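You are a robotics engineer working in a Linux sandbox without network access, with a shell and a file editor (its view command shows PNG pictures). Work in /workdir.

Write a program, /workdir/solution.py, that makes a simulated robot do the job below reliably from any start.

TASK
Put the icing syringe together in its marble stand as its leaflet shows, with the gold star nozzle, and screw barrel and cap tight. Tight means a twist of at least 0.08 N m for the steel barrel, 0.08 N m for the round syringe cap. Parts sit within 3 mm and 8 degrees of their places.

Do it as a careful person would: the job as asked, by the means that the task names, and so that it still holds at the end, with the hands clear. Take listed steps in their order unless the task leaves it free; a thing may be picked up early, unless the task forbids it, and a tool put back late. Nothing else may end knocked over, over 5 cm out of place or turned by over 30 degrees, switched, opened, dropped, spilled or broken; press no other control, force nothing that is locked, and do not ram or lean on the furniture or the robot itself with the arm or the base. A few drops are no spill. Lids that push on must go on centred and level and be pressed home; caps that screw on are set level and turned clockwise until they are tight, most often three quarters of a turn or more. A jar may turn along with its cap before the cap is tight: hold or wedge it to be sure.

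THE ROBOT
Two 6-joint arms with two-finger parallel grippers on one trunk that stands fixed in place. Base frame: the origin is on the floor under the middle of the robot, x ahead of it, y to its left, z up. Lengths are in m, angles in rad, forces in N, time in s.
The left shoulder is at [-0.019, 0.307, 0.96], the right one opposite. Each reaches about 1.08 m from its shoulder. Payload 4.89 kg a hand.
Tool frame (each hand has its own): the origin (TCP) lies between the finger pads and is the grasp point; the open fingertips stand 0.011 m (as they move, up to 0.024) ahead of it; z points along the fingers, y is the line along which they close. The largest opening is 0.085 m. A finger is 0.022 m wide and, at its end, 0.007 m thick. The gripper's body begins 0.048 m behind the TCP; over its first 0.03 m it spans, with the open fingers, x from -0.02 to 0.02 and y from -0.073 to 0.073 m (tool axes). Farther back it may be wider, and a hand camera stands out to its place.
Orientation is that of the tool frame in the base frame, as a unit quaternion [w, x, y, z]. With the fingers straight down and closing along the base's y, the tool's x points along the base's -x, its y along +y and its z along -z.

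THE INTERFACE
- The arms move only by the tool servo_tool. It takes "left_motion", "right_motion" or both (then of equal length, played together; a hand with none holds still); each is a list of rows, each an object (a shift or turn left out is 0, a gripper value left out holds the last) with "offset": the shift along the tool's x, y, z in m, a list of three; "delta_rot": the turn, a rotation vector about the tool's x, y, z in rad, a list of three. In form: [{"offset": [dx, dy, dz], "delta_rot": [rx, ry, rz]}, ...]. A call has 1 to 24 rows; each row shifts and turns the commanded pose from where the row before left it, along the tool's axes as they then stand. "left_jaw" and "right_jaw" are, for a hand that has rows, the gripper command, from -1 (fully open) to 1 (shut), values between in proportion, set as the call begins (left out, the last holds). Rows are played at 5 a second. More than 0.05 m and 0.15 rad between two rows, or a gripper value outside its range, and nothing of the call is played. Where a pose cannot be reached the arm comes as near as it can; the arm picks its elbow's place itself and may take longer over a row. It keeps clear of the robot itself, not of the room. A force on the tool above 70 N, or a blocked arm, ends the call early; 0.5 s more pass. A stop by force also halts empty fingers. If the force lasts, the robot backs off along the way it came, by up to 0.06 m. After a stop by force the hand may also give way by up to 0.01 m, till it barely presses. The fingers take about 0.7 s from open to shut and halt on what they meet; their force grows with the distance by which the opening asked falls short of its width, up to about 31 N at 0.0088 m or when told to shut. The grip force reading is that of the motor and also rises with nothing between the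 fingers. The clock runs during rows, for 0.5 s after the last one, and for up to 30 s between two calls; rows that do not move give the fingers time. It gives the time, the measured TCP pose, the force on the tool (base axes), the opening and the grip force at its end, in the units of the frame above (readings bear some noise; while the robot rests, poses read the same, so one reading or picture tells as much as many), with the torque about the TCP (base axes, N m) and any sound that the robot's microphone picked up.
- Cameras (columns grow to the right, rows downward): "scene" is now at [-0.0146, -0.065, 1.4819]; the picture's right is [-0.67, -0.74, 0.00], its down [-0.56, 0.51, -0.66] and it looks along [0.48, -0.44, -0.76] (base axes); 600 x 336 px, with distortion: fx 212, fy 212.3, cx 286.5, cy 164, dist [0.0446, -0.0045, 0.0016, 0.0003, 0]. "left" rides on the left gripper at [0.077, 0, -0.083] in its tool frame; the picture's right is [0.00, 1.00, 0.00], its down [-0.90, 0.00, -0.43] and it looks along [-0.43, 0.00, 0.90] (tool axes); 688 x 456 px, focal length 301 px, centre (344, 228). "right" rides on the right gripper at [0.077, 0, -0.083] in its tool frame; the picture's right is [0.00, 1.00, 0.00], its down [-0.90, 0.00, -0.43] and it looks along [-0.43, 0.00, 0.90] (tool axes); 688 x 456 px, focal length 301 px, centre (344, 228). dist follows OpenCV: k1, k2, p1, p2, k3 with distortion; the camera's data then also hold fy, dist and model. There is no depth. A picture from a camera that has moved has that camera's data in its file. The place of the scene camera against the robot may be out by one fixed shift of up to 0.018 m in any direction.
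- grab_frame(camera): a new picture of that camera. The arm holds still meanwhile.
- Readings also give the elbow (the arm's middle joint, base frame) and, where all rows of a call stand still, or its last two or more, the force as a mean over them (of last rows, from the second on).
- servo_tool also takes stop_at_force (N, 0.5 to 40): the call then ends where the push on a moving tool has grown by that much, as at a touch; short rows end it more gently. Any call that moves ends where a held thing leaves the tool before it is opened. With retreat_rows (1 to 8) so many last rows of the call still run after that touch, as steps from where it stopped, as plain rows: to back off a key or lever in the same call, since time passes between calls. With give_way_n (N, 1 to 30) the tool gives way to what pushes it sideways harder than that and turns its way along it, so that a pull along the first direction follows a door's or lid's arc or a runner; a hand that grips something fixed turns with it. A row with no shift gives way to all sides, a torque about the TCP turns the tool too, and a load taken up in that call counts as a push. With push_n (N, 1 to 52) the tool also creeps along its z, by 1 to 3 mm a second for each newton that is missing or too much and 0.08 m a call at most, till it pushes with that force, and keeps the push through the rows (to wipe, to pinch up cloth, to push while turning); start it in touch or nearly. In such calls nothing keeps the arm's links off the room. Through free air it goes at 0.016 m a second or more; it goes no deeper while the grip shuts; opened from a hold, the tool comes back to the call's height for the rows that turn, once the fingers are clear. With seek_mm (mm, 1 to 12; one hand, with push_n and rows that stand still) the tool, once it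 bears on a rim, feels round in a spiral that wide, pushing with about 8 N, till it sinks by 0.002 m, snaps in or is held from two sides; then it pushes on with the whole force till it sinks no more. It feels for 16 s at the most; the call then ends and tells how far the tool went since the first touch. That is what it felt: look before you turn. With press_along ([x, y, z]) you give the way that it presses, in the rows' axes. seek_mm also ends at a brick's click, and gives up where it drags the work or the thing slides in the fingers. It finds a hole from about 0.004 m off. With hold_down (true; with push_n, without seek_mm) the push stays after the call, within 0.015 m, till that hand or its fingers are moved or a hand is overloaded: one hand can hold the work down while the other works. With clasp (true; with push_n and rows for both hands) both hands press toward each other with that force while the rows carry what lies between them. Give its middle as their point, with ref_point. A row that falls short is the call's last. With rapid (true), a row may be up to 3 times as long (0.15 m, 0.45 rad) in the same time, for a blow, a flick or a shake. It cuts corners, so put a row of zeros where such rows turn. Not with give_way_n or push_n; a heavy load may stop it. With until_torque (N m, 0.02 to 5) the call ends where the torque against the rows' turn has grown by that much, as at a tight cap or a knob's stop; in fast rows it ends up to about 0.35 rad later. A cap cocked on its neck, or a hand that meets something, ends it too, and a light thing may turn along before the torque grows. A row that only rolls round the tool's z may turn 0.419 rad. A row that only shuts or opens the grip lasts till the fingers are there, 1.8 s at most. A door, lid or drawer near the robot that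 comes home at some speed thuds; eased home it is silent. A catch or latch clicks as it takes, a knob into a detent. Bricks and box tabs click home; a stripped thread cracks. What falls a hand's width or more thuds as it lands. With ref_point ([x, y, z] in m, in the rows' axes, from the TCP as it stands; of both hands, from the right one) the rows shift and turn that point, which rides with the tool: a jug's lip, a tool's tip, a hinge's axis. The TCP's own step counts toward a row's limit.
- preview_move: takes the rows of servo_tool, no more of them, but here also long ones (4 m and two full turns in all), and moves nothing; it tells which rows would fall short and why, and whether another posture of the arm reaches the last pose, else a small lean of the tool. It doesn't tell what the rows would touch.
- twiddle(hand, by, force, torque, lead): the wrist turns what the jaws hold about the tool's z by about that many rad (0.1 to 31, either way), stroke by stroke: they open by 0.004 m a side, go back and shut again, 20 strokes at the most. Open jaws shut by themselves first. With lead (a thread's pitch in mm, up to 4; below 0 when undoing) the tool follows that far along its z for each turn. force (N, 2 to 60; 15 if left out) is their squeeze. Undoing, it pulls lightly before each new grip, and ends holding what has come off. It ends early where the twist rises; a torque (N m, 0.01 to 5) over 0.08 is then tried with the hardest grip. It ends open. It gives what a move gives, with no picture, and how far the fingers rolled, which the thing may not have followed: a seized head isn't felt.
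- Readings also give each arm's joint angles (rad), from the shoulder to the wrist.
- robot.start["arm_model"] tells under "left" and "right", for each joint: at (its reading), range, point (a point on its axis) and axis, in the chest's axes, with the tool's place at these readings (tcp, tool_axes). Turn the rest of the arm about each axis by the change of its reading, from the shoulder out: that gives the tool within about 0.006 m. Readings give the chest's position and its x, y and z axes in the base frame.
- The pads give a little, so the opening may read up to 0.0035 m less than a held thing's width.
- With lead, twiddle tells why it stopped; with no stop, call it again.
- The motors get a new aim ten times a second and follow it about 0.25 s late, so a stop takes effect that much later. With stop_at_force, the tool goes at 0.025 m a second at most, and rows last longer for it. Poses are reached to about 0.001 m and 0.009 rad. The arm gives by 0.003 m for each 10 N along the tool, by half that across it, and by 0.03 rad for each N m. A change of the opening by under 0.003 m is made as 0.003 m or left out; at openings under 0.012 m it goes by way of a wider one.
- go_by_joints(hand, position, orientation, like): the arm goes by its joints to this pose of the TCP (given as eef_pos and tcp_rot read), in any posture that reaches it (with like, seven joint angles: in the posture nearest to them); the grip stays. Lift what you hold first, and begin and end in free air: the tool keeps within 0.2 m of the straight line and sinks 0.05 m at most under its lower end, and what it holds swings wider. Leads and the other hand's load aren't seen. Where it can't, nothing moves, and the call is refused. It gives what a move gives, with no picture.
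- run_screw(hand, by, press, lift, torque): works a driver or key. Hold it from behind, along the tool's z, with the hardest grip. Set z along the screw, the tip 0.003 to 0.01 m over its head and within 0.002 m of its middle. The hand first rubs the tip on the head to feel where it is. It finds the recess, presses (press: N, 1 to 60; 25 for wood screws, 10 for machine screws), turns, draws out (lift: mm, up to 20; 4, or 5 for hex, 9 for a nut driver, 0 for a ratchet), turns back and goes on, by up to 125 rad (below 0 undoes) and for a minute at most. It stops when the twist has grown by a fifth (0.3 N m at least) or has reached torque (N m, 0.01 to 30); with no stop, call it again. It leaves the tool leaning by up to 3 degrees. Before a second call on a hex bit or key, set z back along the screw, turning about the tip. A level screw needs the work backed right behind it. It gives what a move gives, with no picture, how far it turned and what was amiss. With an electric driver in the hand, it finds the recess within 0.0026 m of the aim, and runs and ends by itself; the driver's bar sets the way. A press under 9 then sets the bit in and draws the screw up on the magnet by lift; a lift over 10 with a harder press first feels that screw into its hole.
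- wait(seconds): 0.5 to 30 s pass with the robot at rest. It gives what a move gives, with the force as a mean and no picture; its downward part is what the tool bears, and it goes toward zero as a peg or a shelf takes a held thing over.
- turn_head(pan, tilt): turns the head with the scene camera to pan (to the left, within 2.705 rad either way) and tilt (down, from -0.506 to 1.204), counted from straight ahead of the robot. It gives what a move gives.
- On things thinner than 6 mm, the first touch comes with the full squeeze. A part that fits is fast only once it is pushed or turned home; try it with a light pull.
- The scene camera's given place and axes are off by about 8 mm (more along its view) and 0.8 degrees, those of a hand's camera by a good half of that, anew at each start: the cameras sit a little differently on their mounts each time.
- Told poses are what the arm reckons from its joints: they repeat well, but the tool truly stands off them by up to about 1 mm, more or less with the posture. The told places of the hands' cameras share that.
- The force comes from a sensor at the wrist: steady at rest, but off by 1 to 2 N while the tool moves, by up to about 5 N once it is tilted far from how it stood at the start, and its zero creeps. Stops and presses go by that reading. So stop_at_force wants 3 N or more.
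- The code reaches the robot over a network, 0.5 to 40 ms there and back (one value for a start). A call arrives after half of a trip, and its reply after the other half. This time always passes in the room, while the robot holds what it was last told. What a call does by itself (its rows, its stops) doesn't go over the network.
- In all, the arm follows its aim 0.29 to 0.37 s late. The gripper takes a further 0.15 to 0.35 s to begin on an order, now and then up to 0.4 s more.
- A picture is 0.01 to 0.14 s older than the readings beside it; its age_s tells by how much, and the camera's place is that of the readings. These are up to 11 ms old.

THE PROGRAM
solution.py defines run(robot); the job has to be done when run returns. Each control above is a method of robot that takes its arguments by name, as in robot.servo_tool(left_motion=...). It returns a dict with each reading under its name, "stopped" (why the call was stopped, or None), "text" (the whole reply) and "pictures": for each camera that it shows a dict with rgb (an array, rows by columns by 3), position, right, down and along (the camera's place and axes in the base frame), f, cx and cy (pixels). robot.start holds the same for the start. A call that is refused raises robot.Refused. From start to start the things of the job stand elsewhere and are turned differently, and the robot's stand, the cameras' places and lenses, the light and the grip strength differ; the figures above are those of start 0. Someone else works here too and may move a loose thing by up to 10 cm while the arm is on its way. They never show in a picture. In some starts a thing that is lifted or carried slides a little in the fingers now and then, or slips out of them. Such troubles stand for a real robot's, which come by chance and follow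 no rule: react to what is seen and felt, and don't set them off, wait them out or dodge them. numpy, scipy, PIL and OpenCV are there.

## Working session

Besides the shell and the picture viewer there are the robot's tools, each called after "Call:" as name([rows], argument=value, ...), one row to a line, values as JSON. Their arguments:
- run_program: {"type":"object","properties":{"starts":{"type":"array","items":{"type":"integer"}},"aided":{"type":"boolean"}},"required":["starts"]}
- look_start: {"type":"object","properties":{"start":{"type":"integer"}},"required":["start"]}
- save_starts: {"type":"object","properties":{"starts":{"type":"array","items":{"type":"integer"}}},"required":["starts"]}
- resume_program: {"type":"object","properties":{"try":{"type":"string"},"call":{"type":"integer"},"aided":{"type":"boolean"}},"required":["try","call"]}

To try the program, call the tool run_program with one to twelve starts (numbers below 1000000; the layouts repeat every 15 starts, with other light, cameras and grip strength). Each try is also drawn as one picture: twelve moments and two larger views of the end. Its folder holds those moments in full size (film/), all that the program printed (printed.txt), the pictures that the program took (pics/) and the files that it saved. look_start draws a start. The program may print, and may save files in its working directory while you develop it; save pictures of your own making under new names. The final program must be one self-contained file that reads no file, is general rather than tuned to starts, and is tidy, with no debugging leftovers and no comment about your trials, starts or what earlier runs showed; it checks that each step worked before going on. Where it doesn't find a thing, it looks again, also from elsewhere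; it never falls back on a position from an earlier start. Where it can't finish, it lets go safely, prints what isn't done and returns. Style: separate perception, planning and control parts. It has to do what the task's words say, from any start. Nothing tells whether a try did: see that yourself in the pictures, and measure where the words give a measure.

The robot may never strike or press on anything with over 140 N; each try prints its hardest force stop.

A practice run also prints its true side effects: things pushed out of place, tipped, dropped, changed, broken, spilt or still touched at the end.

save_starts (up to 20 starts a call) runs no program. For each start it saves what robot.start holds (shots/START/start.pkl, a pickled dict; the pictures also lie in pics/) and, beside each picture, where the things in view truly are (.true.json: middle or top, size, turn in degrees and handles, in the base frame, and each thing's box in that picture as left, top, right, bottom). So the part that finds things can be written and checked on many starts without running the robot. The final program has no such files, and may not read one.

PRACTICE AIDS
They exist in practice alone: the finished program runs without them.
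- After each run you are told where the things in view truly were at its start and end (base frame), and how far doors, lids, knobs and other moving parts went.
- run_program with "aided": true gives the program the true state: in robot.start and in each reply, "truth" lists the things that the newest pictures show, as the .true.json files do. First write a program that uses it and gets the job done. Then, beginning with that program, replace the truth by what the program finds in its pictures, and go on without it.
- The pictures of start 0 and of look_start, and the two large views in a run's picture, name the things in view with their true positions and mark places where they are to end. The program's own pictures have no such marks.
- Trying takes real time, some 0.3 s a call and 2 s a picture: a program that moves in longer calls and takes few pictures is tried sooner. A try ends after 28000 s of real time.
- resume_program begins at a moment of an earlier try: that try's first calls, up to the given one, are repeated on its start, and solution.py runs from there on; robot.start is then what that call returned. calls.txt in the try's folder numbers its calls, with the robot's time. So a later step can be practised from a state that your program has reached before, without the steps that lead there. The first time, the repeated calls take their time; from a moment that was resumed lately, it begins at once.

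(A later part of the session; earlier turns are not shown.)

```bash
cd /workdir && cat src/50_control.py src/60_job.py | head -c 29000
```

```text
# ======================================================================================
# CONTROL: moving, gripping and feeling with one arm
# ======================================================================================

ROWS_PER_CALL = 24
THREAD_LEAD = 0.003 / (2 * np.pi)
SNUG, FIRM, TIGHT = 0.06, 0.12, 0.2


class Mishap(Exception):
    """A step went otherwise than planned; the job looks again and tries anew."""


class Stuck(Exception):
    """The job can't go on."""


def rows_through(frames):
    steps = invert(frames[:-1]) @ frames[1:]
    turns = Rotation.from_matrix(steps[:, :3, :3]).as_rotvec()
    return [{"offset": step[:3, 3].tolist(), "delta_rot": rotation.tolist()} for step, rotation in zip(steps, turns)]


class Arm:
    def __init__(self, robot, side):
        self.robot, self.side, self.reply = robot, side, robot.start
        self.kinematics, self.camera = Kinematics(robot.start, side), Camera()
        self.offset, self.mount, self.calibrated = np.zeros(3), None, False
        self.holding, self.held_width = None, 0.0

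    def read(self, name):
        return np.array(self.reply[f"{self.side}_{name}"], float)

    @property
    def tool(self):
        rotation = Rotation.from_quat(np.roll(self.read("tcp_rot"), -1)).as_matrix()
        return frame(self.read("eef_pos") + self.offset, rotation)

    @property
    def gap(self):
        return float(self.read("finger_gap"))

    @property
    def twist(self):
        """The torque that resists a clockwise turn about the fingers' direction."""
        return -self.read("moment") @ self.tool[:3, 2]

    def look(self):
        view = View(self.robot.grab_frame(camera=self.side)["pictures"][self.side], self.camera, self.tool, self.gap)
        self.mount = invert(view.tool) @ view.pose
        return view

    def servo(self, rows, gap=None, **options):
        """Plays one call. Tells whether the touch or twist asked for has ended it."""
        options[f"{self.side}_motion"] = rows
        if gap is not None:
            options[f"{self.side}_jaw"] = float(np.clip(1 - 2 * gap / FULL_GAP, -1, 1))
        try:
            self.reply = self.robot.servo_tool(**options)
        except self.robot.Refused as refusal:
            raise Mishap(f"a move was refused: {refusal}") from refusal
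        stop = self.reply["stopped"]
        if self.holding and self.gap < self.held_width - 0.006:
            part, self.holding = self.holding, None
            raise Mishap(f"the {part.name} slipped out of the fingers")
        if stop and "asked" not in stop and "seek_mm" not in options:
            raise Mishap(f"a move was stopped: {stop}")
        return bool(stop)

    def play(self, frames, gap=None, **options):
        for first in range(0, len(frames), ROWS_PER_CALL):
            if self.servo(rows_through(np.array([self.tool, *frames[first:first + ROWS_PER_CALL]])), gap, **options):
                return True
        return False

    def can_follow(self, corners):
        """Asks the robot whether it would keep clear of itself on the way through these frames."""
        path = self.kinematics.path([self.tool, *corners], 0.04, 0.13)
        picks = np.unique(np.linspace(0, len(path) - 1, ROWS_PER_CALL + 1).round().astype(int))
        try:
            preview = self.robot.preview_move(**{f"{self.side}_motion": rows_through(path[picks])})
        except self.robot.Refused:
            return False
        return "every row is in reach" in preview["text"]

    def move(self, *corners, gap=None):
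        """Goes through the frames, with a pause in each, and checks that it has arrived."""
        frames, last = [], self.tool
        for corner in corners:
            if max(difference(last, corner)) > 0.002 or corner is corners[-1]:
                frames += [*self.kinematics.path([last, corner], 0.03 if self.holding else 0.04, 0.13)[1:], corner]
                last = corner
        self.play(frames, gap)
        distance, angle = difference(self.tool, corners[-1])
        if distance > 0.006 or angle > 0.04:
            raise Mishap("the hand did not arrive")

    def feel(self, goal, force=5.0):
        """Goes slowly toward the frame. Tells whether it touched something first."""
        return self.play(self.kinematics.path([self.tool, goal], 0.004, 0.03)[1:], stop_at_force=force)

    def seek(self, width=4.0, force=8.0):
        """Presses the held part down and feels round for the hole."""
        down = self.tool[:3, :3].T @ -UP
        self.servo([{}] * 3, push_n=force, seek_mm=width, press_along=down.tolist())

    def set_gap(self, gap):
        self.holding = None
        self.servo([{}] * 2, gap)

    def grip(self, part, width):
        self.set_gap(0.0)
        if abs(self.gap - width) > 0.004:
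            raise Mishap(f"the fingers did not close on the {part.name}")
        self.holding, self.held_width = part, self.gap

    def wind(self, angle, step, **options):
        """Turns clockwise and follows the thread down."""
        count = int(np.clip(np.ceil(angle / step), 1, ROWS_PER_CALL))
        step = min(step, angle / count)
        advance = 0.0 if "push_n" in options else THREAD_LEAD * step
        return self.servo([{"offset": [0, 0, advance], "delta_rot": [0, 0, step]}] * count, **options)

    def stroke(self, angle, engage):
        """Screws the held part on by up to this angle. Gives the angle turned, and whether it got tight.

        Where the twist rises it goes on in small steps, so that the stand is not turned along.
        """
        slack, start, wary, firm = self.twist, self.read("joint angles")[-1], 2, 0
        if engage:
            wary = 4 * self.wind(0.5, 0.04, push_n=6.0, until_torque=SNUG)
        for _ in range(80):
            turned = abs(self.read("joint angles")[-1] - start)
            if turned > angle - 0.05:
                break
            if not wary:
                wary = 4 * self.wind(angle - turned, 0.06, until_torque=SNUG)
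                continue
            self.wind(0.02 if firm else 0.03, 0.03)
            twist = self.twist - slack
            wary, firm = 4 if twist > 0.7 * SNUG else wary - 1, firm + (twist > FIRM)
            if twist > TIGHT or firm > 14:
                return turned, True
        return turned, False


# ======================================================================================
# THE JOB
# ======================================================================================

SURVEY_Z = 1.05
# ahead of and to the left of the work's centre, then yaw and pitch, as seen from the arm's base
SURVEY = [(0, 0, -2.4, -0.45), (-0.03, 0.14, -1.7, -0.1), (-0.22, 0.18, -0.8, 0.3), (-0.12, 0, 0, 0),
          (-0.2, 0, 0, 0.45), (-0.2, -0.2, 0.8, 0.25), (-0.03, -0.14, 1.7, -0.1), (0, 0, 2.5, -0.4)]
RECEIVER = {COLLAR: STAND, NOZZLE: COLLAR, BARREL: COLLAR, PLUNGER: BARREL, CAP: BARREL}
LEAST_SCORE = {STAND: 0.5, COLLAR: 0.5, NOZZLE: 0.35, BARREL: 0.5, PLUNGER: 0.45, CAP: 0.6}
HOVER = 0.012
END_OVER_END = frame(BARREL.length * UP, turn([0, np.pi, 0]))


@dataclass
class Load:
    """A held part: its frame in the hand, that frame as the camera shows it, and the way back."""
    part: Part
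    in_hand: np.ndarray
    shown: Sighting
    way_back: Transfer


class Job:
    def __init__(self, robot):
        self.arms = [Arm(robot, side) for side in ("right", "left")]
        self.arm = self.centre = self.grid = self.clutter = self.fixtures = self.bare = self.load = None
        self.seen, self.done = {}, []
        self.barrel_read = False

    # ---- getting about ----

    def others(self, part):
        return [sighting for other, sighting in self.seen.items() if other is not part]

    def terrain(self, without=None):
        return Terrain(self.grid, self.clutter, self.others(without))

    def travel(self, goal, gap):
        """Takes the empty hand to the frame by a free way. Tells whether there was one."""
        arm = self.arm
        points = np.concatenate([hand_points(gap), hand_points(round(arm.gap, 2))])
        for corners in itertools.islice(routes(arm.kinematics, self.terrain(), arm.tool, goal, points, 0.04), 4):
            if arm.can_follow(corners):
                arm.move(*corners, gap=gap)
                return True
        return False

    def rise(self):
        """Takes the hand up to where nothing on the table reaches."""
        arm, tool = self.arm, self.arm.tool
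        inward = unit((arm.kinematics.base - tool[:3, 3]) * [1, 1, 0])
        if tool[2, 3] > SURVEY_Z - 0.01:
            return
        goals = [frame([*(tool[:3, 3] + way * inward)[:2], SURVEY_Z], tool_rotation(tool_angles(tool[:3, :3])[0]))
                 for way in (0, 0.06, 0.12, 0.2, -0.08)]
        goals = [goal for goal in goals if arm.kinematics.solve(goal)[1]]
        if self.grid is None or not any(self.travel(goal, round(arm.gap, 2)) for goal in goals):
            arm.move(shifted(tool, 0.05 * UP), *goals[:1])

    def use(self, arm):
        """Parks the other arm at its side."""
        if arm is not self.arm:
            if self.arm:
                self.rise()
            for self.arm in sorted(self.arms, key=lambda other: other is arm):
                self.rise()
                if self.arm is not arm:
                    side = -self.arm.kinematics.sign
                    self.arm.move(frame([0.36, 0.62 * side, 1.12], tool_rotation(0.5 * side)), gap=FULL_GAP)

    def view_from(self, goals, gap):
        """A picture from the first of the frames that the hand can get to, or None."""
        return self.arm.look() if any(self.travel(goal, gap) for goal in goals[:6]) else None

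    def close_views(self, target, elevation, distances, count=2):
        """Pictures of a point from sides well apart."""
        arm, terrain, gap = self.arm, self.terrain(), 0.07
        directions = np.cos(elevation) * heading(np.radians(np.arange(0, 360, 30))) + np.sin(elevation) * UP
        goals = viewpoints(arm.kinematics, terrain, arm.mount, gap, target, directions, distances)
        views = []
        while len(views) < count and (view := self.view_from(goals, gap)):
            views.append(view)
            sides = unit(((goals @ arm.mount)[:, :3, 3] - target) * [1, 1, 0])
            goals = goals[sides @ unit((view.pose[:3, 3] - target) * [1, 1, 0]) < np.cos(3.4 / count)]
        return views or [arm.look()]

    # ---- finding things ----

    def find_work(self):
        """Looks from high up for the pink parts, and takes the free table round them as the work's centre."""
        for yaw, arm in itertools.product((0, 0.6, -0.6), self.arms):
            self.use(arm)
            side = -arm.kinematics.sign
            arm.move(frame([0.5, 0.25 * side, 1.15], tool_rotation(yaw, 0, 0.15)), gap=FULL_GAP)
            view = arm.look()
            for spot in ([0.68, 0.05 * side], [0.58, 0.5 * side]):
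                self.centre = work_centre(view.picture, view.tool, view.gap, spot)
                if self.centre is not None:
                    return self.use(min(self.arms, key=lambda arm: np.linalg.norm(self.centre - arm.kinematics.base[:2])
                                        + 0.1 * (arm is not self.arm)))
        raise Mishap("the parts are nowhere in sight")

    def survey_views(self, centre):
        arm, views = self.arm, []
        self.rise()
        bearing = np.arctan2(*(centre - arm.kinematics.base[:2])[::-1])
        nothing = Terrain(Grid.around(centre, 0.1, 0.05), np.full((2, 2), TABLE_Z), [])
        for ahead, left, yaw, pitch in SURVEY:
            shifts = np.array(sorted(np.arange(-0.3, 0.2, 0.02), key=abs))
            places = [*centre, SURVEY_Z] + (ahead + shifts[:, None]) * heading(bearing) + left * heading(bearing + np.pi / 2)
            goals = frame(places, tool_rotation(bearing + yaw, 0, pitch))
            for goal in goals[nothing.clearance(arm.kinematics, goals, hand_points(FULL_GAP)) > 0][:9:3]:
                if arm.can_follow([goal]):
                    arm.move(goal, gap=FULL_GAP)
                    views.append(arm.look())
                    break
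        if len(views) < 3:
            raise Mishap("the table could not be seen from enough sides")
        return views

    def survey(self):
        """Finds the parts and the clutter afresh, and looks further round while a part is missing."""
        arm, views = self.arm, self.survey_views(self.centre)
        self.grid = self.grid or Grid.around(self.centre, 1.3, 0.005)
        if not arm.calibrated:
            shift = reading_offset(views)
            arm.offset = arm.offset + shift
            for view in views:
                view.tool = shifted(view.tool, shift)
            arm.camera.error = Features(views).mount_error()
            learn_table_colour(views, self.centre)
        for elsewhere in ([0, 0.25], [0, -0.25], [0.2, 0], None):
            volume = Volume(views, self.grid)
            self.identify(volume)
            missing = [part.name for part in [STAND, *ASSEMBLY] if part not in self.seen]
            if not missing or elsewhere is None:
                break
            views = views[:len(SURVEY)] + self.survey_views(self.centre + elsewhere)
        if not arm.calibrated:
            refine(list(self.seen.values()), views, (3, 2, 2), mount=True)
        self.clutter = clutter_heights(volume, list(self.seen.values()), Features(views).points())
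        self.fixtures = self.clutter if self.fixtures is None else self.fixtures
        self.bare = table_area(volume)[0]
        if missing:
            raise Stuck("not found: " + ", ".join(missing))
        if not arm.calibrated:
            views += self.close_views(self.seen[STAND].middle, 1.2, [0.2, 0.24, 0.3])
            refine(list(self.seen.values()), views, (3, 2, 2), mount=True)
            arm.calibrated = True
        self.centre = np.mean([sighting.middle[:2] for sighting in self.seen.values()], 0)

    def identify(self, volume):
        """Finds the stand with what sits in it, then the loose parts."""
        self.seen = {part: self.seen[part] for part in [STAND, *self.done] if part in self.seen}
        if not self.seen or not self.stand_is_there(volume.views):
            stand = detect(STAND, volume, [], TABLE_Z)
            if stand is None or stand.score < LEAST_SCORE[STAND]:
                self.seen = {}
                return
            self.seen = {part: Sighting(part, shifted(stand.pose, (part.seat - part.thread) * UP))
                         for part in [STAND, *self.done]}
        for part in ASSEMBLY[len(self.done):]:
            others = self.others(part)
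            fixtures = np.full(volume.grid.points.shape[:2], TABLE_Z) if self.fixtures is None else self.fixtures
            occupied = Terrain(self.grid, fixtures, others).heights[::2, ::2]
            best = detect(part, volume, others, occupied)
            if part is ASSEMBLY[len(self.done)] and self.fixtures is not None:
                best = likeliest([best, self.sight_in_seat(part, volume.views),
                                  detect(part, volume, others, occupied, fallen=True)])
            if best and best.score >= LEAST_SCORE[part]:
                self.seen[part] = best
        self.barrel_read = False

    def stand_is_there(self, views):
        try:
            self.track_assembly(views, 0.01)
        except Mishap:
            return False
        return (agreement(self.seen[STAND], views, self.others(STAND)) or 0.0) > LEAST_SCORE[STAND]

    def seat(self, part):
        """The part's frame once it is set in place, on the axis of the part that takes it."""
        stand = self.seen[STAND].pose
        return frame([*self.seen[RECEIVER[part]].middle[:2], stand[2, 3] + part.seat], stand[:3, :3])

    def sight_in_seat(self, part, views):
        """The part standing straight in its seat, unless it fits clearly better askew or perched on it."""
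        seat, others = self.seat(part), self.others(part)
        straight = locate(Sighting(part, seat, SEATED), views, np.outer([0, -part.thread], UP), others)
        askew = locate(Sighting(part, seat, LOOSE), views, np.outer([0, 0.006, 0.012, 0.019], UP), others)
        return askew if askew.score > straight.score + 0.15 else straight

    def is_seated(self, part):
        sighting = self.seen[part]
        off = sighting.middle - part.middle(self.seat(part))
        return (np.linalg.norm(off[:2]) < 0.005 and -0.004 - part.thread < off[2] < 0.004
                and sighting.tilt < np.radians(7))

    def track(self, part, views, limit):
        """Measures a loose part again where it was last seen."""
        old, others = self.seen[part], self.others(part)
        new = Sighting(part, old.pose)
        refine([new], views, (8, 5, 3, 2), others)
        score = agreement(new, views, others)
        if score is not None:
            if score < 0.6 * LEAST_SCORE[part] or np.linalg.norm(new.middle - old.middle) > limit:
                raise Mishap(f"the {part.name} is no longer where it was")
            self.seen[part] = new
        return self.seen[part]

    def track_assembly(self, views, limit, held=()):
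        """Measures the stand again, as one body with what is assembled in it."""
        group = [Sighting(part, self.seen[part].pose) for part in [*self.done[::-1], STAND]]
        others = [sighting for part, sighting in self.seen.items() if part not in [STAND, *self.done, *(
            sighting.part for sighting in held)]] + [*held]
        if len(views) == 1:  # One picture tells little about the distance, so that is left as it was.
            group[0].spread, group[0].axes = ACROSS_SIGHT, facing(group[0].middle - views[0].pose[:3, 3])
        refine(group, views, (8, 5, 3, 2), others, rigid=True)
        scores = [score for sighting in group if (score := agreement(sighting, views, others + group)) is not None]
        shift = group[0].middle - self.seen[group[0].part].middle
        if np.linalg.norm(shift) > limit or (scores and np.mean(scores) < 0.35):
            raise Mishap("the stand is no longer where it was")
        for sighting in group:
            self.seen[sighting.part] = Sighting(sighting.part, shifted(sighting.pose, -shift * UP))

    def look_closer(self, part):
        """Measures a part that has come to lie askew or on something, from near by."""
        sighting, others = self.seen[part], self.others(part)
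        views = self.close_views(sighting.middle, 1.0, [0.17, 0.2, 0.24, 0.3], 3)
        sighting = locate(sighting, views, np.concatenate([np.zeros((1, 3)), 0.004 * np.eye(3), -0.004 * np.eye(3)]),
                          others)
        if sighting.score < LEAST_SCORE[part]:
            raise Mishap(f"the {part.name} is not where it seemed to be")
        self.seen[part] = replace(sighting, spread=RESTING)

    def read_barrel(self):
        """Looks into the barrel's mouths: the chamfered one has to come on top."""
        arm, evidence = self.arm, 0.0
        for end in (1, 0):
            pose = self.seen[BARREL].pose
            mouth, outward = pose[:3, 3] + end * BARREL.length * pose[:3, 2], (2 * end - 1) * pose[:3, 2]
            directions = unit(np.cos(0.9) * heading(np.radians(np.arange(0, 360, 15))) + np.sin(0.9) * UP)
            directions = directions[np.argsort(-directions @ outward)]
            directions = directions[directions @ outward > 0.45]
            view = self.view_from(viewpoints(arm.kinematics, self.terrain(), arm.mount, 0.07, mouth + 0.012 * outward,
                                             directions, [0.17, 0.2, 0.24]), 0.07)
            if view:
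                gleam = rim_gleam(self.track(BARREL, [view], 0.006).pose, end, view)
                evidence += 0.0 if gleam is None else (2 * end - 1) * (gleam - 0.25)
        if evidence < 0:
            self.seen[BARREL].pose = self.seen[BARREL].pose @ END_OVER_END
        self.barrel_read = True

    # ---- handling parts ----

    def entry(self, part):
        """The height at which the part's foot hangs clear over what is assembled."""
        return HOVER + max(self.seen[other].pose[2, 3] + other.length for other in [STAND, *self.done])

    def begin_transfer(self, part):
        """Chooses how to carry the part, and brings the open hand before it. None if there is no way."""
        terrain, source, seat = self.terrain(part), self.seen[part].pose, self.seat(part)
        bare, rise = self.grid.at(self.bare, terrain.grid.points), self.entry(part) - seat[2, 3]
        for arms in ([self.arm], self.arms):
            for transfer in transfers(arms, terrain, bare, part, source, seat, rise):
                way = self.carry_route(part, transfer, transfer.take, invert(transfer.take) @ source, terrain)
                if way and (transfer.arm is not self.arm or (
                        self.travel(backed(transfer.take, APPROACH), transfer.grip.opening)
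                        and self.arm.can_follow([transfer.take, *way, transfer.leave]))):
                    return transfer
        return None

    def shove(self, part):
        """Pushes a part that can't be gripped where it is out into the open."""
        arm, terrain = self.arm, self.terrain(part)
        bare = self.grid.at(self.bare, terrain.grid.points)
        for start, end in shoves(arm, terrain, self.terrain(), bare, self.seen[part])[:12]:
            if self.travel(backed(start, APPROACH), 0.0) and arm.can_follow([start, end]):
                if arm.feel(start):
                    raise Mishap(f"the fingers touched something beside the {part.name}")
                arm.feel(end, 6.0)
                clear = shifted(arm.tool, 0.004 * unit(start[:3, 3] - end[:3, 3]))
                return arm.move(clear, backed(clear, APPROACH))
        raise Mishap(f"there is no way to take the {part.name}")

    def carry_route(self, part, transfer, tool, in_hand, terrain):
        """The way from the grasp to where the part hangs over its target, or None."""
        kinematics = transfer.arm.kinematics
        points = np.concatenate([hand_points(transfer.grip.width), load_points(part, in_hand)])
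        lifts = shifted(np.array([tool] * 8), np.linspace(0.015, 0.12, 8)[:, None] * UP)
        lifts = lifts[terrain.clearance(kinematics, lifts, points) >= 0]
        over = self.hover(part, transfer, in_hand)
        way = next(routes(kinematics, terrain, lifts[0], over, points, 0.008), None) if len(lifts) else None
        return way and [lifts[0], *way]

    def hover(self, part, transfer, in_hand):
        """The tool's frame with the part straight over its target."""
        goal = self.aim(part, transfer, in_hand)
        return shifted(goal, (self.entry(part) - self.seat(part)[2, 3] if transfer.final else 0.02) * UP)

    def aim(self, part, transfer, in_hand):
        """The tool's frame that puts the part, as it sits in the hand, on its target."""
        target = self.seat(part) if transfer.final else transfer.target
        planned = transfer.leave @ in_hand
        spin = np.arctan2(*(target[:3, :3].T @ planned[:3, 0])[1::-1])
        if part.spin_period:
            spin -= wrap(spin, part.spin_period)
        return target @ frame(rotation=yawed(spin)) @ invert(in_hand)

    def sight_in_hand(self, part, in_hand, slide, view):
        """The held part in the tool's frame, as one picture shows it. It may have slid so far."""
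        spread = IN_HAND * [1, 1, 1, *[1 if part.length > 0.1 else 0.01] * 3]
        shifts = [(x, 0, z) for x, z in itertools.product(np.arange(-slide, slide + 1e-4, 0.003), repeat=2)]
        sighting = locate(Sighting(part, view.tool @ in_hand, spread, view.tool[:3, :3]), [view], shifts)
        return replace(sighting, pose=invert(view.tool) @ sighting.pose)

    def follow_load(self, view):
        """Measures how the held part has slid between the pads. Gives how far."""
        load, before = self.load, self.load.shown
        load.shown = self.sight_in_hand(load.part, before.pose, 0.009, view)
        if load.shown.score < 0.8 * before.score:
            load.shown = self.sight_in_hand(load.part, before.pose, 0.027, view)
        load.in_hand = load.shown.pose @ invert(before.pose) @ load.in_hand
        return np.linalg.norm(load.shown.middle - before.middle)

    def pick(self, part, transfer):
        """Takes the part, and notes how it sits in the hand and how the camera shows that."""
        arm, planned = self.arm, invert(transfer.take) @ self.seen[part].pose
        goal = self.track(part, [arm.look()], 0.006).pose @ invert(planned)
        if difference(backed(goal, APPROACH), arm.tool)[0] > 0.002:
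            arm.move(backed(goal, APPROACH))
        if arm.feel(goal):
            raise Mishap(f"the fingers touched something beside the {part.name}")
        pose = self.track(part, [arm.look()], 0.003).pose
        arm.grip(part, transfer.grip.width)
        # The pads centre and square the part; it keeps its place and its lean between them.
        found, contact = invert(arm.tool) @ pose, transfer.grip.height * UP
        lean = Rotation.from_matrix(found[:3, :3] @ planned[:3, :3].T).as_rotvec() * [0, 1, 0]
        rotation = turn(lean) @ planned[:3, :3]
        in_hand = frame(carry(found, contact[None])[0] * [1, 0, 1] - rotation @ contact, rotation)
        shown = self.sight_in_hand(part, in_hand, 0.003, arm.look())
        in_hand[1, 3] += (shown.middle - part.middle(in_hand))[1]
        self.load = Load(part, in_hand, shown, Transfer(arm, transfer.grip, arm.tool, arm.tool, pose))

    def transfer(self, part):
        """Takes the part to its seat, or to a place from where it can be taken better."""
        transfer = self.begin_transfer(part)
        if transfer is None:
            self.shove(part)
        elif transfer.arm is not self.arm:
            self.use(transfer.arm)
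        else:
            self.pick(part, transfer)
            self.deliver(transfer)
            if transfer.final:
                self.inspect(part)
            if not transfer.topples:
                return
        self.survey()

    def deliver(self, transfer):
        """Carries the held part to the transfer's target, sets it down there and lets go."""
        arm, load, part = self.arm, self.load, self.load.part
        way = self.carry_route(part, transfer, arm.tool, load.in_hand, self.terrain(part))
        if not way:
            raise Mishap(f"there is no way to carry the {part.name}")
        arm.move(*way)
        for attempt in range(5):
            view = arm.look()
            slide = self.follow_load(view)
            if transfer.final:
                self.track_assembly([view], 0.005, [Sighting(part, view.tool @ load.in_hand)])
            arm.move(self.hover(part, transfer, load.in_hand))
            if self.lower(part, transfer, load.in_hand, may_seek=attempt > 0 and slide < 0.002):
                self.seen[part] = Sighting(part, self.aim(part, transfer, load.in_hand) @ load.in_hand)
                return self.let_go(transfer.grip)
            arm.move(self.hover(part, transfer, load.in_hand))
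        raise Mishap(f"the {part.name} does not go in")

    def lower(self, part, transfer, in_hand, may_seek):
        """Lowers the held part till it bears or may be left to slide in. Tells whether it got so far."""
        arm, goal = self.arm, self.aim(part, transfer, in_hand)
        if transfer.final and part.fall:  # The fingers stay just above the rim, so that they can open.
            goal[2, 3], beyond = max(goal[2, 3], transfer.leave[2, 3]), 0.0
        else:
            beyond = 0.003 + part.thread
        short = lambda: arm.tool[2, 3] - goal[2, 3]
        touched = arm.feel(shifted(goal, -beyond * UP), 4.0)
        if touched and transfer.final and may_seek and short() > 0.004:
            arm.seek()
            touched = arm.feel(shifted(arm.tool, -(short() + beyond) * UP), 4.0)
        arrived = short() <= (0.004 if transfer.final else 0.008)
        if touched and arrived and not beyond:
            arm.move(shifted(arm.tool, 0.002 * UP))
        return arrived

    def let_go(self, grip):
        self.load = None
        self.arm.set_gap(grip.opening)
        self.arm.move(backed(self.arm.tool, APPROACH))

    def inspect(self, part):
        """Measures the assembly, and the part in its seat, from two sides."""
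        top = part.middle(self.seat(part)) + part.length / 2 * UP
        views = self.close_views(top, 1.1, [0.17, 0.2, 0.24, 0.3])
        self.seen[part] = Sighting(part, self.seat(part))
        self.track_assembly(views, 0.01)
        self.seen[part] = self.sight_in_seat(part, views)
        if self.seen[part].score < 0.6 * LEAST_SCORE[part] or not self.is_seated(part):
            raise Mishap(f"the {part.name} does not sit in its place")

    def stroke_range(self, part):
        """The tool's frames, in clockwise order, through which the hand can turn the seated part."""
        grip = part.turning_grip
        place = self.seat(part)[:3, 3] + (grip.height + tip_reach(grip.width) - grip.depth) * UP
        kinematics, terrain = self.arm
```

```bash
cd /workdir && cat src/50_control.py src/60_job.py | tail -c +29001
```

```text
.kinematics, self.terrain(part)
        bearing = kinematics.sign * kinematics.solve(frame(place, FINGERS_DOWN))[0][0]
        tools = frame(place, tool_rotation(bearing - np.arange(-2.8, 2.81, 0.1)))
        points = hand_points(grip.opening)
        free = np.minimum(*(terrain.clearance(kinematics, frames, points)
                            for frames in (tools, backed(tools, APPROACH)))) > 0.003
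        labels, count = ndimage.label(free)
        return tools[labels == 1 + np.bincount(labels)[1:].argmax()] if count else tools[:0]

    def screw(self, part):
        """Turns the part clockwise, stroke by stroke, till it is tight. Tells whether it got so."""
        arm, grip, tools = self.arm, part.turning_grip, self.stroke_range(part)
        while len(tools) > 10 and not (self.travel(backed(tools[0], APPROACH), grip.opening)
                                       and arm.can_follow(tools[::5])):
            tools = tools[3:-3]
        if len(tools) <= 10:
            raise Mishap(f"there is no room to turn the {part.name}")
        start = shifted(tools[0], (self.track(part, [arm.look()], 0.005).middle - tools[0][:3, 3]) * [1, 1, 0])
        if arm.feel(start):
            raise Mishap(f"the fingers touched something beside the {part.name}")
        turned, tight = 0.0, False
        for stroke in range(int(np.ceil(130 / len(tools)))):
            if stroke:
                arm.set_gap(grip.opening)
                arm.move(frame(arm.tool[:3, 3], start[:3, :3]))
            arm.grip(part, grip.width)
            angle, tight = arm.stroke(0.1 * (len(tools) - 1), engage=not stroke)
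            turned += angle
            if tight:
                break
        self.let_go(grip)
        return tight

    # ---- the order of work ----

    def advance(self, part):
        """Does what the part needs next."""
        if self.seen[part].spread is LOOSE:
            self.look_closer(part)
        if not self.is_seated(part):
            if part is BARREL and not self.barrel_read and np.sin(self.seen[part].tilt) > 0.7:
                self.read_barrel()
            self.transfer(part)
            return
        if part.thread:
            tight = self.screw(part)
            self.inspect(part)
            if not tight and part is BARREL:
                self.seen[part].pose = self.seen[part].pose @ END_OVER_END
                self.barrel_read = True
                return
            if not tight or self.seen[part].pose[2, 3] > self.seat(part)[2, 3] - part.thread + 0.003:
                raise Mishap(f"the {part.name} has not gone down its thread")
        seat = self.seat(part)
        self.seen[part] = Sighting(part, frame([*self.seen[part].middle[:2], seat[2, 3] - part.thread], seat[:3, :3]))
        self.done.append(part)

    def back_off(self):
        """Puts back what the hand holds and draws the hand back."""
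        arm = self.arm
        if arm.holding and self.load:
            try:
                self.deliver(self.load.way_back)
            except Mishap:
                if arm.holding:
                    arm.feel(shifted(arm.tool, -0.2 * UP), 4.0)
        self.load = None
        arm.set_gap(min(arm.gap + 0.012, FULL_GAP))
        if arm.tool[2, 3] < SURVEY_Z - APPROACH:
            arm.feel(backed(arm.tool, 0.05))
        self.rise()

    def work(self):
        mishaps, lost = 0, True
        for _ in range(40):
            try:
                if lost:
                    if self.centre is None:
                        self.find_work()
                    else:
                        self.back_off()
                    self.survey()
                    lost = False
                if len(self.done) == len(ASSEMBLY):
                    return
                self.advance(ASSEMBLY[len(self.done)])
            except Mishap as mishap:
                print(f"Looking again: {mishap}.")
                mishaps, lost = mishaps + 1, True
                if mishaps > 14:
                    return


def run(robot):
    job = Job(robot)
    try:
        job.work()
    except Stuck as error:
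        print(f"Giving up: {error}.")
    try:
        job.back_off() if job.arm.holding else job.rise()
    except Mishap as mishap:
        print(f"The hand could not be drawn back: {mishap}.")
    left = [part.name for part in ASSEMBLY if part not in job.done]
    print("Not done: " + ", ".join(left) + "." if left else "The syringe is assembled; barrel and cap are tight.")
```

```bash
cd /workdir && cat src/25_fit.py src/28_scene.py
```

```text
RESTING = np.array([0.02, 0.02, 1e-5, 1e-4, 1e-4, 0.5])
LOOSE = np.array([0.01, 0.01, 0.01, 0.2, 0.2, 0.2])
SEATED = np.array([0.002, 0.002, 0.003, 1e-4, 1e-4, 0.05])
ACROSS_SIGHT = np.array([0.005, 0.005, 1e-5, 1e-4, 1e-4, 1e-4])
IN_HAND = np.array([0.004, 0.001, 0.004, 0.003, 0.01, 0.003])


@dataclass(eq=False)
class Sighting:
    """A part at a pose. spread tells how far a fit may shift and turn it along the given axes."""
    part: Part
    pose: np.ndarray
    spread: np.ndarray = field(default_factory=lambda: RESTING)
    axes: np.ndarray = field(default_factory=lambda: np.eye(3))
    score: float = 0.0

    @property
    def middle(self):
        return self.part.middle(self.pose)

    @property
    def tilt(self):
        return np.arccos(np.clip(self.pose[2, 2], -1, 1))

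    def share_inside(self, other):
        """How much of the part lies well inside the other's hull."""
        points = carry(invert(other.pose) @ self.pose, self.part.centres)
        depths = -np.max(points @ other.part.hull[:, :3].T + other.part.hull[:, 3], 1)
        return np.average(depths > 0.003, weights=self.part.areas)

    def is_possible(self, others):
        """Not in the table, nor in another part, unless it has dropped into the stand's socket."""
        over_socket = any(other.part is STAND and np.linalg.norm((self.middle - other.middle)[:2]) < 0.02
                          for other in others) and self.middle[2] > TABLE_Z + STAND.length
        return carry(self.pose, self.part.centres)[:, 2].min() > TABLE_Z - 0.004 and (over_socket or not any(
            max(self.share_inside(other), other.share_inside(self)) > 0.1 for other in others))

    def faces_toward(self, view):
        """The faces that are turned to the camera, in the camera's frame, and which they are."""
        local = invert(view.pose) @ self.pose
        front = np.sum((invert(local)[:3, 3] - self.part.centres) * self.part.normals, 1) > 0
        return carry(local, self.part.faces[front]), front


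def first_hits(rays, faces):
    """For each ray, the multiple of it at which it first meets one of the faces."""
    if not len(faces):
        return np.full(len(rays), np.inf)
    walls = np.cross(faces, np.roll(faces, -1, 1))
    inside = (np.float32(rays) @ np.float32(walls.transpose(1, 2, 0)) <= 0).all(0)
    ray, face = np.nonzero(inside)
    normals = face_normals(faces)
    hits = np.full(len(rays), np.inf)
    np.minimum.at(hits, ray, np.sum(normals * faces[:, 0], 1)[face] / np.sum(rays[ray] * normals[face], 1))
    return hits


def unhidden(points, view, sighting, others):
    """Which of the sighting's points, given in the camera's frame, the picture can show."""
    seen = (points[:, 2] > 0.03) & (sample(view.clear, view.pixels(points)[None])[0] > 0.99)
    eye = view.pose[:3, 3]
    sight = unit(sighting.middle - eye)
    for other in [sighting] + [other for other in others if other.part is not sighting.part]:
        room = other.part.radius + other.part.length / 2 + sighting.part.radius + sighting.part.length / 2
        if np.linalg.norm(np.cross(other.middle - eye, sight)) < room:
            seen[seen] = first_hits(points[seen], other.faces_toward(view)[0]) > 0.994
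    return seen


def find_edges(sighting, view, reach, others):
    """Looks up to reach pixels to both sides of the part's edges for their match in the picture.

    Returns points on the edges in the camera's frame, the edges' normals in the picture, how far
    along those the matches lie, how clear they are and which edges belong to the outline.
    """
    part = sighting.part
    faces, front = sighting.faces_toward(view)
    facing = front[part.sides]
    chosen = np.flatnonzero((facing[:, 0] != facing[:, 1]) | (part.creases & facing[:, 0]))
    ends = carry(invert(view.pose) @ sighting.pose, part.edges[chosen])
    seen = unhidden(ends.mean(1), view, sighting, others)
    if not seen.any():
        return None
    chosen, ends = chosen[seen], ends[seen]
    points, stretch = ends.mean(1), np.diff(view.pixels(ends), axis=1)[:, 0]
    pixels, along = view.pixels(points), unit(stretch)
    normals = along[:, ::-1] * [1, -1]
    ahead, behind = (np.isfinite(first_hits(view.rays(pixels + way * normals), faces)) for way in (0.7, -0.7))
    normals[ahead & ~behind] *= -1
    outline = ahead != behind

    steps = np.arange(-reach - 2, reach + 2.1, 0.5)
    line = pixels[:, None] + steps[:, None] * normals[:, None]
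    shades = sum(sample(view.shades, line + way * along[:, None]) for way in (-1.5, 0, 1.5)) / 3
    slope = shades[:, 5:-3] - shades[:, 3:-5]
    grey = slope.mean(-1, keepdims=True)
    strength = np.sqrt(grey[..., 0] ** 2 + 2 * np.sum((slope - grey) ** 2, -1))
    material = part.materials[part.sides[chosen, np.argmax(facing[chosen], 1)]]
    likeness = sample(view.materials, line)[np.arange(len(line)), :, material]
    border = np.where(outline[:, None], 0.1 + likeness[:, :-8] * (1 - likeness[:, 8:]), 1)
    peaks = np.zeros_like(strength, bool)
    peaks[:, 1:-1] = (strength[:, 1:-1] >= strength[:, :-2]) & (strength[:, 1:-1] > strength[:, 2:])
    merit = peaks * np.sqrt(strength) * border * np.exp(-0.5 * (steps[4:-4] / reach) ** 2)
    merit *= sample(view.clear, line[:, 4:-4]) > 0.99
    rows, best = np.arange(len(line)), np.clip(merit.argmax(1), 1, merit.shape[1] - 2)
    before, peak, after = (strength[rows, best + way] for way in (-1, 0, 1))
    offsets = steps[4:-4][best] + np.clip(0.25 * (after - before) / (2 * peak - before - after + 1e-9), -0.3, 0.3)
    clarity = ramp(peak, 0.012, 0.05) * (merit[rows, best] > 0)
    lengths = np.minimum(np.linalg.norm(stretch, axis=1), 16)
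    lengths *= outline | (part.breadths[chosen] * view.focal / points[:, 2] > 3)  # finer ones blur together
    return points, normals, offsets, clarity, lengths, outline


def refine(sightings, views, reaches=(10, 5, 3, 2), others=(), mount=False, rigid=False):
    """Moves the parts, and with mount the camera too, till their edges lie on the pictures'.

    With rigid, all the parts move as the first one does.
    """
    leaders = [0 if rigid else number for number in range(len(sightings))]
    spread = np.concatenate([sighting.spread for sighting in sightings]
                            + [MOUNT_SPREAD / 2 if mount else np.full(6, 1e-9)])
    moved = np.zeros(len(spread))
    for reach in reaches:
        pivots = [frame(sighting.middle, sighting.axes) for sighting in sightings]
        slopes, misses, weights = [np.zeros((0, len(spread)))], [[]], [[]]
        for (number, sighting), view in itertools.product(zip(leaders, sightings), views):
            edges = find_edges(sighting, view, reach, [*others, *sightings])
            if edges is None:
                continue
            points, normals, offsets, clarity, lengths, outline = edges
            pull = np.column_stack([normals, -np.sum(normals * points[:, :2], 1) / points[:, 2]])
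            pull *= view.focal / points[:, 2:]
            pivot = invert(view.pose) @ pivots[number]
            axes, lever = pivot[:3, :3], points - pivot[:3, 3]
            slope = np.zeros((len(points), len(spread)))
            slope[:, 6 * number:6 * number + 6] = np.hstack([pull @ axes, np.cross(lever, pull) @ axes])
            slope[:, -6:] = -np.hstack([pull, np.cross(points, pull)])
            slopes.append(slope * spread)
            misses.append(offsets)
            weights.append(clarity * lengths / 8 * np.where(outline, 1, 0.7 if reach <= 3 else 0.1))
        slopes, misses, weights = map(np.concatenate, (slopes, misses, weights))
        change = np.zeros(len(spread))
        for tolerance in reach * np.array([1, 0.5, 0.3, 0.3]):
            weighted = slopes.T * weights / (1 + ((misses - slopes @ change) / tolerance) ** 2)
            change = np.linalg.solve(weighted @ slopes + np.eye(len(spread)), weighted @ misses - moved)
        moved += change
        *changes, mount_change = (change * spread).reshape(-1, 6)
        for number, sighting in zip(leaders, sightings):
            sighting.pose = pivots[number] @ nudge(changes[number]) @ invert(pivots[number]) @ sighting.pose
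        views[0].camera.error = views[0].camera.error + mount_change


def agreement(sighting, views, others=()):
    """From 0 to 1: how well the pictures bear out the part's edges and colours. None if unseen."""
    part, sums = sighting.part, np.zeros((6, 2))
    for view in views:
        edges = find_edges(sighting, view, 3, others)
        if edges is None:
            continue
        _, _, offsets, clarity, lengths, outline = edges
        matched = clarity * ramp(np.abs(offsets), 1.8, 0.8)
        sums[0] += [matched @ (lengths * outline), lengths @ outline]
        sums[1] += [matched @ lengths, lengths.sum()]
        faces, front = sighting.faces_toward(view)
        points = faces.mean(1)
        areas = -np.sum(face_normals(faces) * points, 1) * part.areas[front] / points[:, 2] ** 3
        areas *= unhidden(points, view, sighting, others)
        materials = part.materials[front]
        likeness = sample(view.materials, view.pixels(points)[None])[0, np.arange(len(points)), materials]
        np.add.at(sums, 2 + materials, np.column_stack([likeness * areas, areas]))
    if sums[1, 1] < 60:
        return None
    shares = sums[:, 0] / np.maximum(sums[:, 1], 1e-9)
    return shares[:2].mean() * np.sqrt(shares[2:][sums[2:, 1] > 0].min(initial=1))


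def likeliest(sightings):
    return max(filter(None, sightings), key=lambda sighting: sighting.score, default=None)


def locate(sighting, views, shifts, others=()):
    """The best of the fits that start from the sighting, shifted along its axes in each way."""
    fits = [replace(sighting, pose=shifted(sighting.pose, sighting.axes @ shift)) for shift in shifts]
    for fit in fits:
        refine([fit], views, (6, 4, 3, 2), others)
        fit.score = agreement(fit, views, others) or 0.0
    return max(fits, key=lambda fit: fit.score - 8 * np.linalg.norm(fit.middle - sighting.middle))


class Volume:
    """The pictures' materials, fused on level layers over the table."""
    LAYER = 0.008
    LEVELS = TABLE_Z + LAYER * np.arange(26)

    def __init__(self, views, grid):
        self.views, self.grid = views, grid
        masked = [view.materials * view.clear[..., None] for view in views]
        shares, counts = [], []
        for height in self.LEVELS:
            count = sum(view.flatten(view.clear, grid, height) for view in views)
            total = sum(view.flatten(image, grid, height) for view, image in zip(views, masked))
            shares.append(np.moveaxis(total, -1, 0) / (count + 0.2))
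            counts.append(count)
        self.shares, self.counts = np.array(shares), np.array(counts)

    def candidates(self, part, tilt, support, floor):
        """The places where the part, resting at this tilt, would best explain the colours over the floor."""
        random = np.random.default_rng(0)
        groups = [np.flatnonzero(part.materials == material) for material in np.unique(part.materials)]
        faces = np.concatenate([random.choice(group, 40, p=part.areas[group] / part.areas[group].sum())
                                for group in groups])
        period = 2 * np.pi if tilt % 180 else part.spin_period
        yaws = np.arange(0, period + 0.01, np.radians(10))
        margin, size = 20, self.grid.size
        scores = np.zeros((len(yaws), size - 2 * margin, size - 2 * margin), np.float32)
        sharp = self.shares ** 3 * (self.LEVELS[:, None, None, None] >= floor)
        for score, yaw in zip(scores, yaws):
            pose = part.resting(tilt, np.zeros(2), yaw, support - TABLE_Z)
            centres, normals = carry(pose, part.centres[faces]), part.normals[faces] @ pose[:3, :3].T
            outer = (np.sum(part.normals[faces, :2] * part.centres[faces, :2], 1) > -1e-4) & (np.abs(normals[:, 2]) < 0.8)
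            for points, materials, weight in (
                    (centres - 0.002 * normals, part.materials[faces], 1 / len(faces)),
                    ((centres + 0.012 * unit(normals * [1, 1, 0]))[outer], part.materials[faces][outer], -1 / outer.sum())):
                cells = np.round(points / [self.grid.step, self.grid.step, self.LAYER]).astype(int)
                for (i, j, layer), material in zip(cells + [margin, margin, 0], materials):
                    score += weight * sharp[min(layer, len(sharp) - 1), material, i:i + len(score), j:j + len(score)]
        best, found = scores.max(0), []
        peaks = np.argwhere((best == ndimage.maximum_filter(best, 7)) & (best > 0.5 * best.max()) & (best > 0.12))
        for i, j in sorted(peaks, key=lambda cell: -best[tuple(cell)])[:4]:
            middle = self.grid.points[i + margin, j + margin]
            for extra in (0, np.pi / 9, -np.pi / 9) if part is COLLAR and not tilt % 180 else (0,):
                pose = part.resting(tilt, middle, yaws[scores[:, i, j].argmax()] + extra, support)
                found.append(Sighting(part, pose))
        return found


def table_area(volume):
    """The cells where bare table was seen, and those within the table's outline."""
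    bare = ndimage.binary_opening(volume.shares[0, TABLE] * volume.counts[0] > 0.7, iterations=2)
    labels, count = ndimage.label(bare)
    sizes = np.bincount(labels.ravel())[1:]
    bare = np.isin(labels, 1 + np.flatnonzero(sizes > 0.1 * sizes.max(initial=0)))
    outline = np.zeros(bare.shape, np.uint8)
    if count:
        cv2.fillConvexPoly(outline, cv2.convexHull(cv2.findNonZero(np.uint8(bare))), 1)
    return bare, outline > 0


def work_centre(picture, tool, gap, spot):
    """The middle of the bare table round the pink parts, if that spot is table and they show."""
    view, grid = View(picture, Camera(), tool, gap), Grid.around([0.7, 0], 2.0, 0.005)
    learn_table_colour([view], spot)
    flat = view.flatten(view.materials * view.clear[..., None], grid, TABLE_Z + 0.015)
    labels, count = ndimage.label(ndimage.binary_opening(ndimage.binary_fill_holes(flat[..., PINK] > 0.5), iterations=2))
    places = []
    for label in range(1, count + 1):
        blob = labels == label
        ring = ndimage.binary_dilation(blob, iterations=6) & ~ndimage.binary_dilation(blob, iterations=3)
        if 0.0012 < blob.sum() * grid.step ** 2 < 0.007 and flat[ring, TABLE].mean() > 0.45:
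            places.append(grid.points[blob].mean(0))
    if not places:
        return None
    near = np.linalg.norm(grid.points - np.median(places, 0), axis=-1) < 0.3
    return grid.points[near & (flat[..., TABLE] > 0.5)].mean(0)


def is_propped(sighting, grid, occupied):
    """Whether the part touches anything but the table."""
    points = carry(sighting.pose, sighting.part.centres)
    heights = grid.at(ndimage.maximum_filter(occupied, 3), points)
    return np.any((heights > TABLE_Z + 0.003) & (points[:, 2] < heights + 0.004))


def detect(part, volume, others, occupied, fallen=False):
    """The sighting of the part that the pictures bear out best, or None.

    occupied tells up to which height each cell is known to be taken by other things.
    A part that may have fallen is looked for on top of things and leaning against them instead.
    """
    ways = [(tilt, 0.0, RESTING) for tilt in part.rests]
    if fallen:
        ways = [(tilt, height, LOOSE) for tilt in part.rests for height in (0.018, 0.035, 0.05, 0.064)]
        ways += [(tilt, height, LOOSE) for tilt in (25, 48, 70, 112, 133, 155) for height in (0.0, 0.04)]
    floor, found = np.where(table_area(volume)[1], occupied, np.inf), []
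    for tilt, height, spread in ways:
        for sighting in volume.candidates(part, tilt, TABLE_Z + height, floor):
            sighting.spread = spread
            refine([sighting], volume.views, others=others)
            if sighting.is_possible(others) and (not fallen or is_propped(sighting, volume.grid, occupied)):
                sighting.score = (agreement(sighting, volume.views, others) or 0.0) - 0.06 * (spread is LOOSE)
                found.append(sighting)
    return likeliest(found)


def clutter_heights(volume, sightings, points):
    """How high other things than the parts may stand in each cell.

    A place is taken as filled unless some picture shows the table through it. Pictures can't
    bound large things in that way, so those are cut down to the triangulated points on them.
    """
    grid, votes = volume.grid, []
    for view in volume.views:
        faces = [carry(view.pose, sighting.faces_toward(view)[0]) for sighting in sightings]
        usable = view.clear * ~view.cover([face for group in faces for face in group], 3)
        votes.append(np.stack([view.materials[..., TABLE] * usable, usable], -1))
    heights, filled = np.zeros((grid.size,) * 2), True
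    for height in np.arange(0.006, 0.3, 0.008):
        table, total = np.moveaxis(sum(view.flatten(vote, grid, TABLE_Z + height)
                                       for view, vote in zip(volume.views, votes)), -1, 0)
        filled = filled & (table < 0.7) & (total > (1.5 if height < 0.1 else -1))
        heights[filled] = height + 0.004
    heights = ndimage.grey_closing(ndimage.grey_opening(heights, 3), 3)
    bound = 0.1 * ndimage.binary_erosion(table_area(volume)[1], iterations=3)
    points = points[(points[:, 2] > TABLE_Z + 0.05) & (points[:, 2] < TABLE_Z + 0.3)]
    neighbours = np.sum(np.linalg.norm(points[:, None] - points, axis=-1) < 0.03, 1)
    for point in points[neighbours > 3]:
        distance = np.linalg.norm(grid.points - point[:2], axis=-1)
        bound = np.maximum(bound, point[2] - TABLE_Z + 0.03 - 1.3 * distance)
    return TABLE_Z + np.minimum(heights, bound)


def rim_gleam(pose, end, view):
    """How much the far rim of this end (0 or 1) of the lying barrel outshines both its sides.

    A chamfer there faces upward and catches the light, while a flat rim mirrors the table.
    Gives None if the rim is not in sight.
    """
    centre, outward = pose[:3, 3] + end * BARREL.length * pose[:3, 2], (2 * end - 1) * pose[:3, 2]
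    sight = unit(view.pose[:3, 3] - centre)
    far = unit(outward * (sight @ outward) - sight)
    angles = np.linspace(-0.7, 0.7, 15)[:, None, None]
    spokes = np.cos(angles) * far + np.sin(angles) * np.cross(outward, far)
    pixels = view.project(centre + np.arange(0.012, 0.027, 0.00025)[:, None] * spokes)
    if sight @ outward < 0.3 or sample(view.clear, pixels).min() < 0.99:
        return None
    shades = sample(view.shades, pixels).mean(-1)
    inner, outer = np.minimum.accumulate(shades, 1), np.minimum.accumulate(shades[:, ::-1], 1)[:, ::-1]
    return np.mean(np.max(shades - np.maximum(inner, outer), 1))
```

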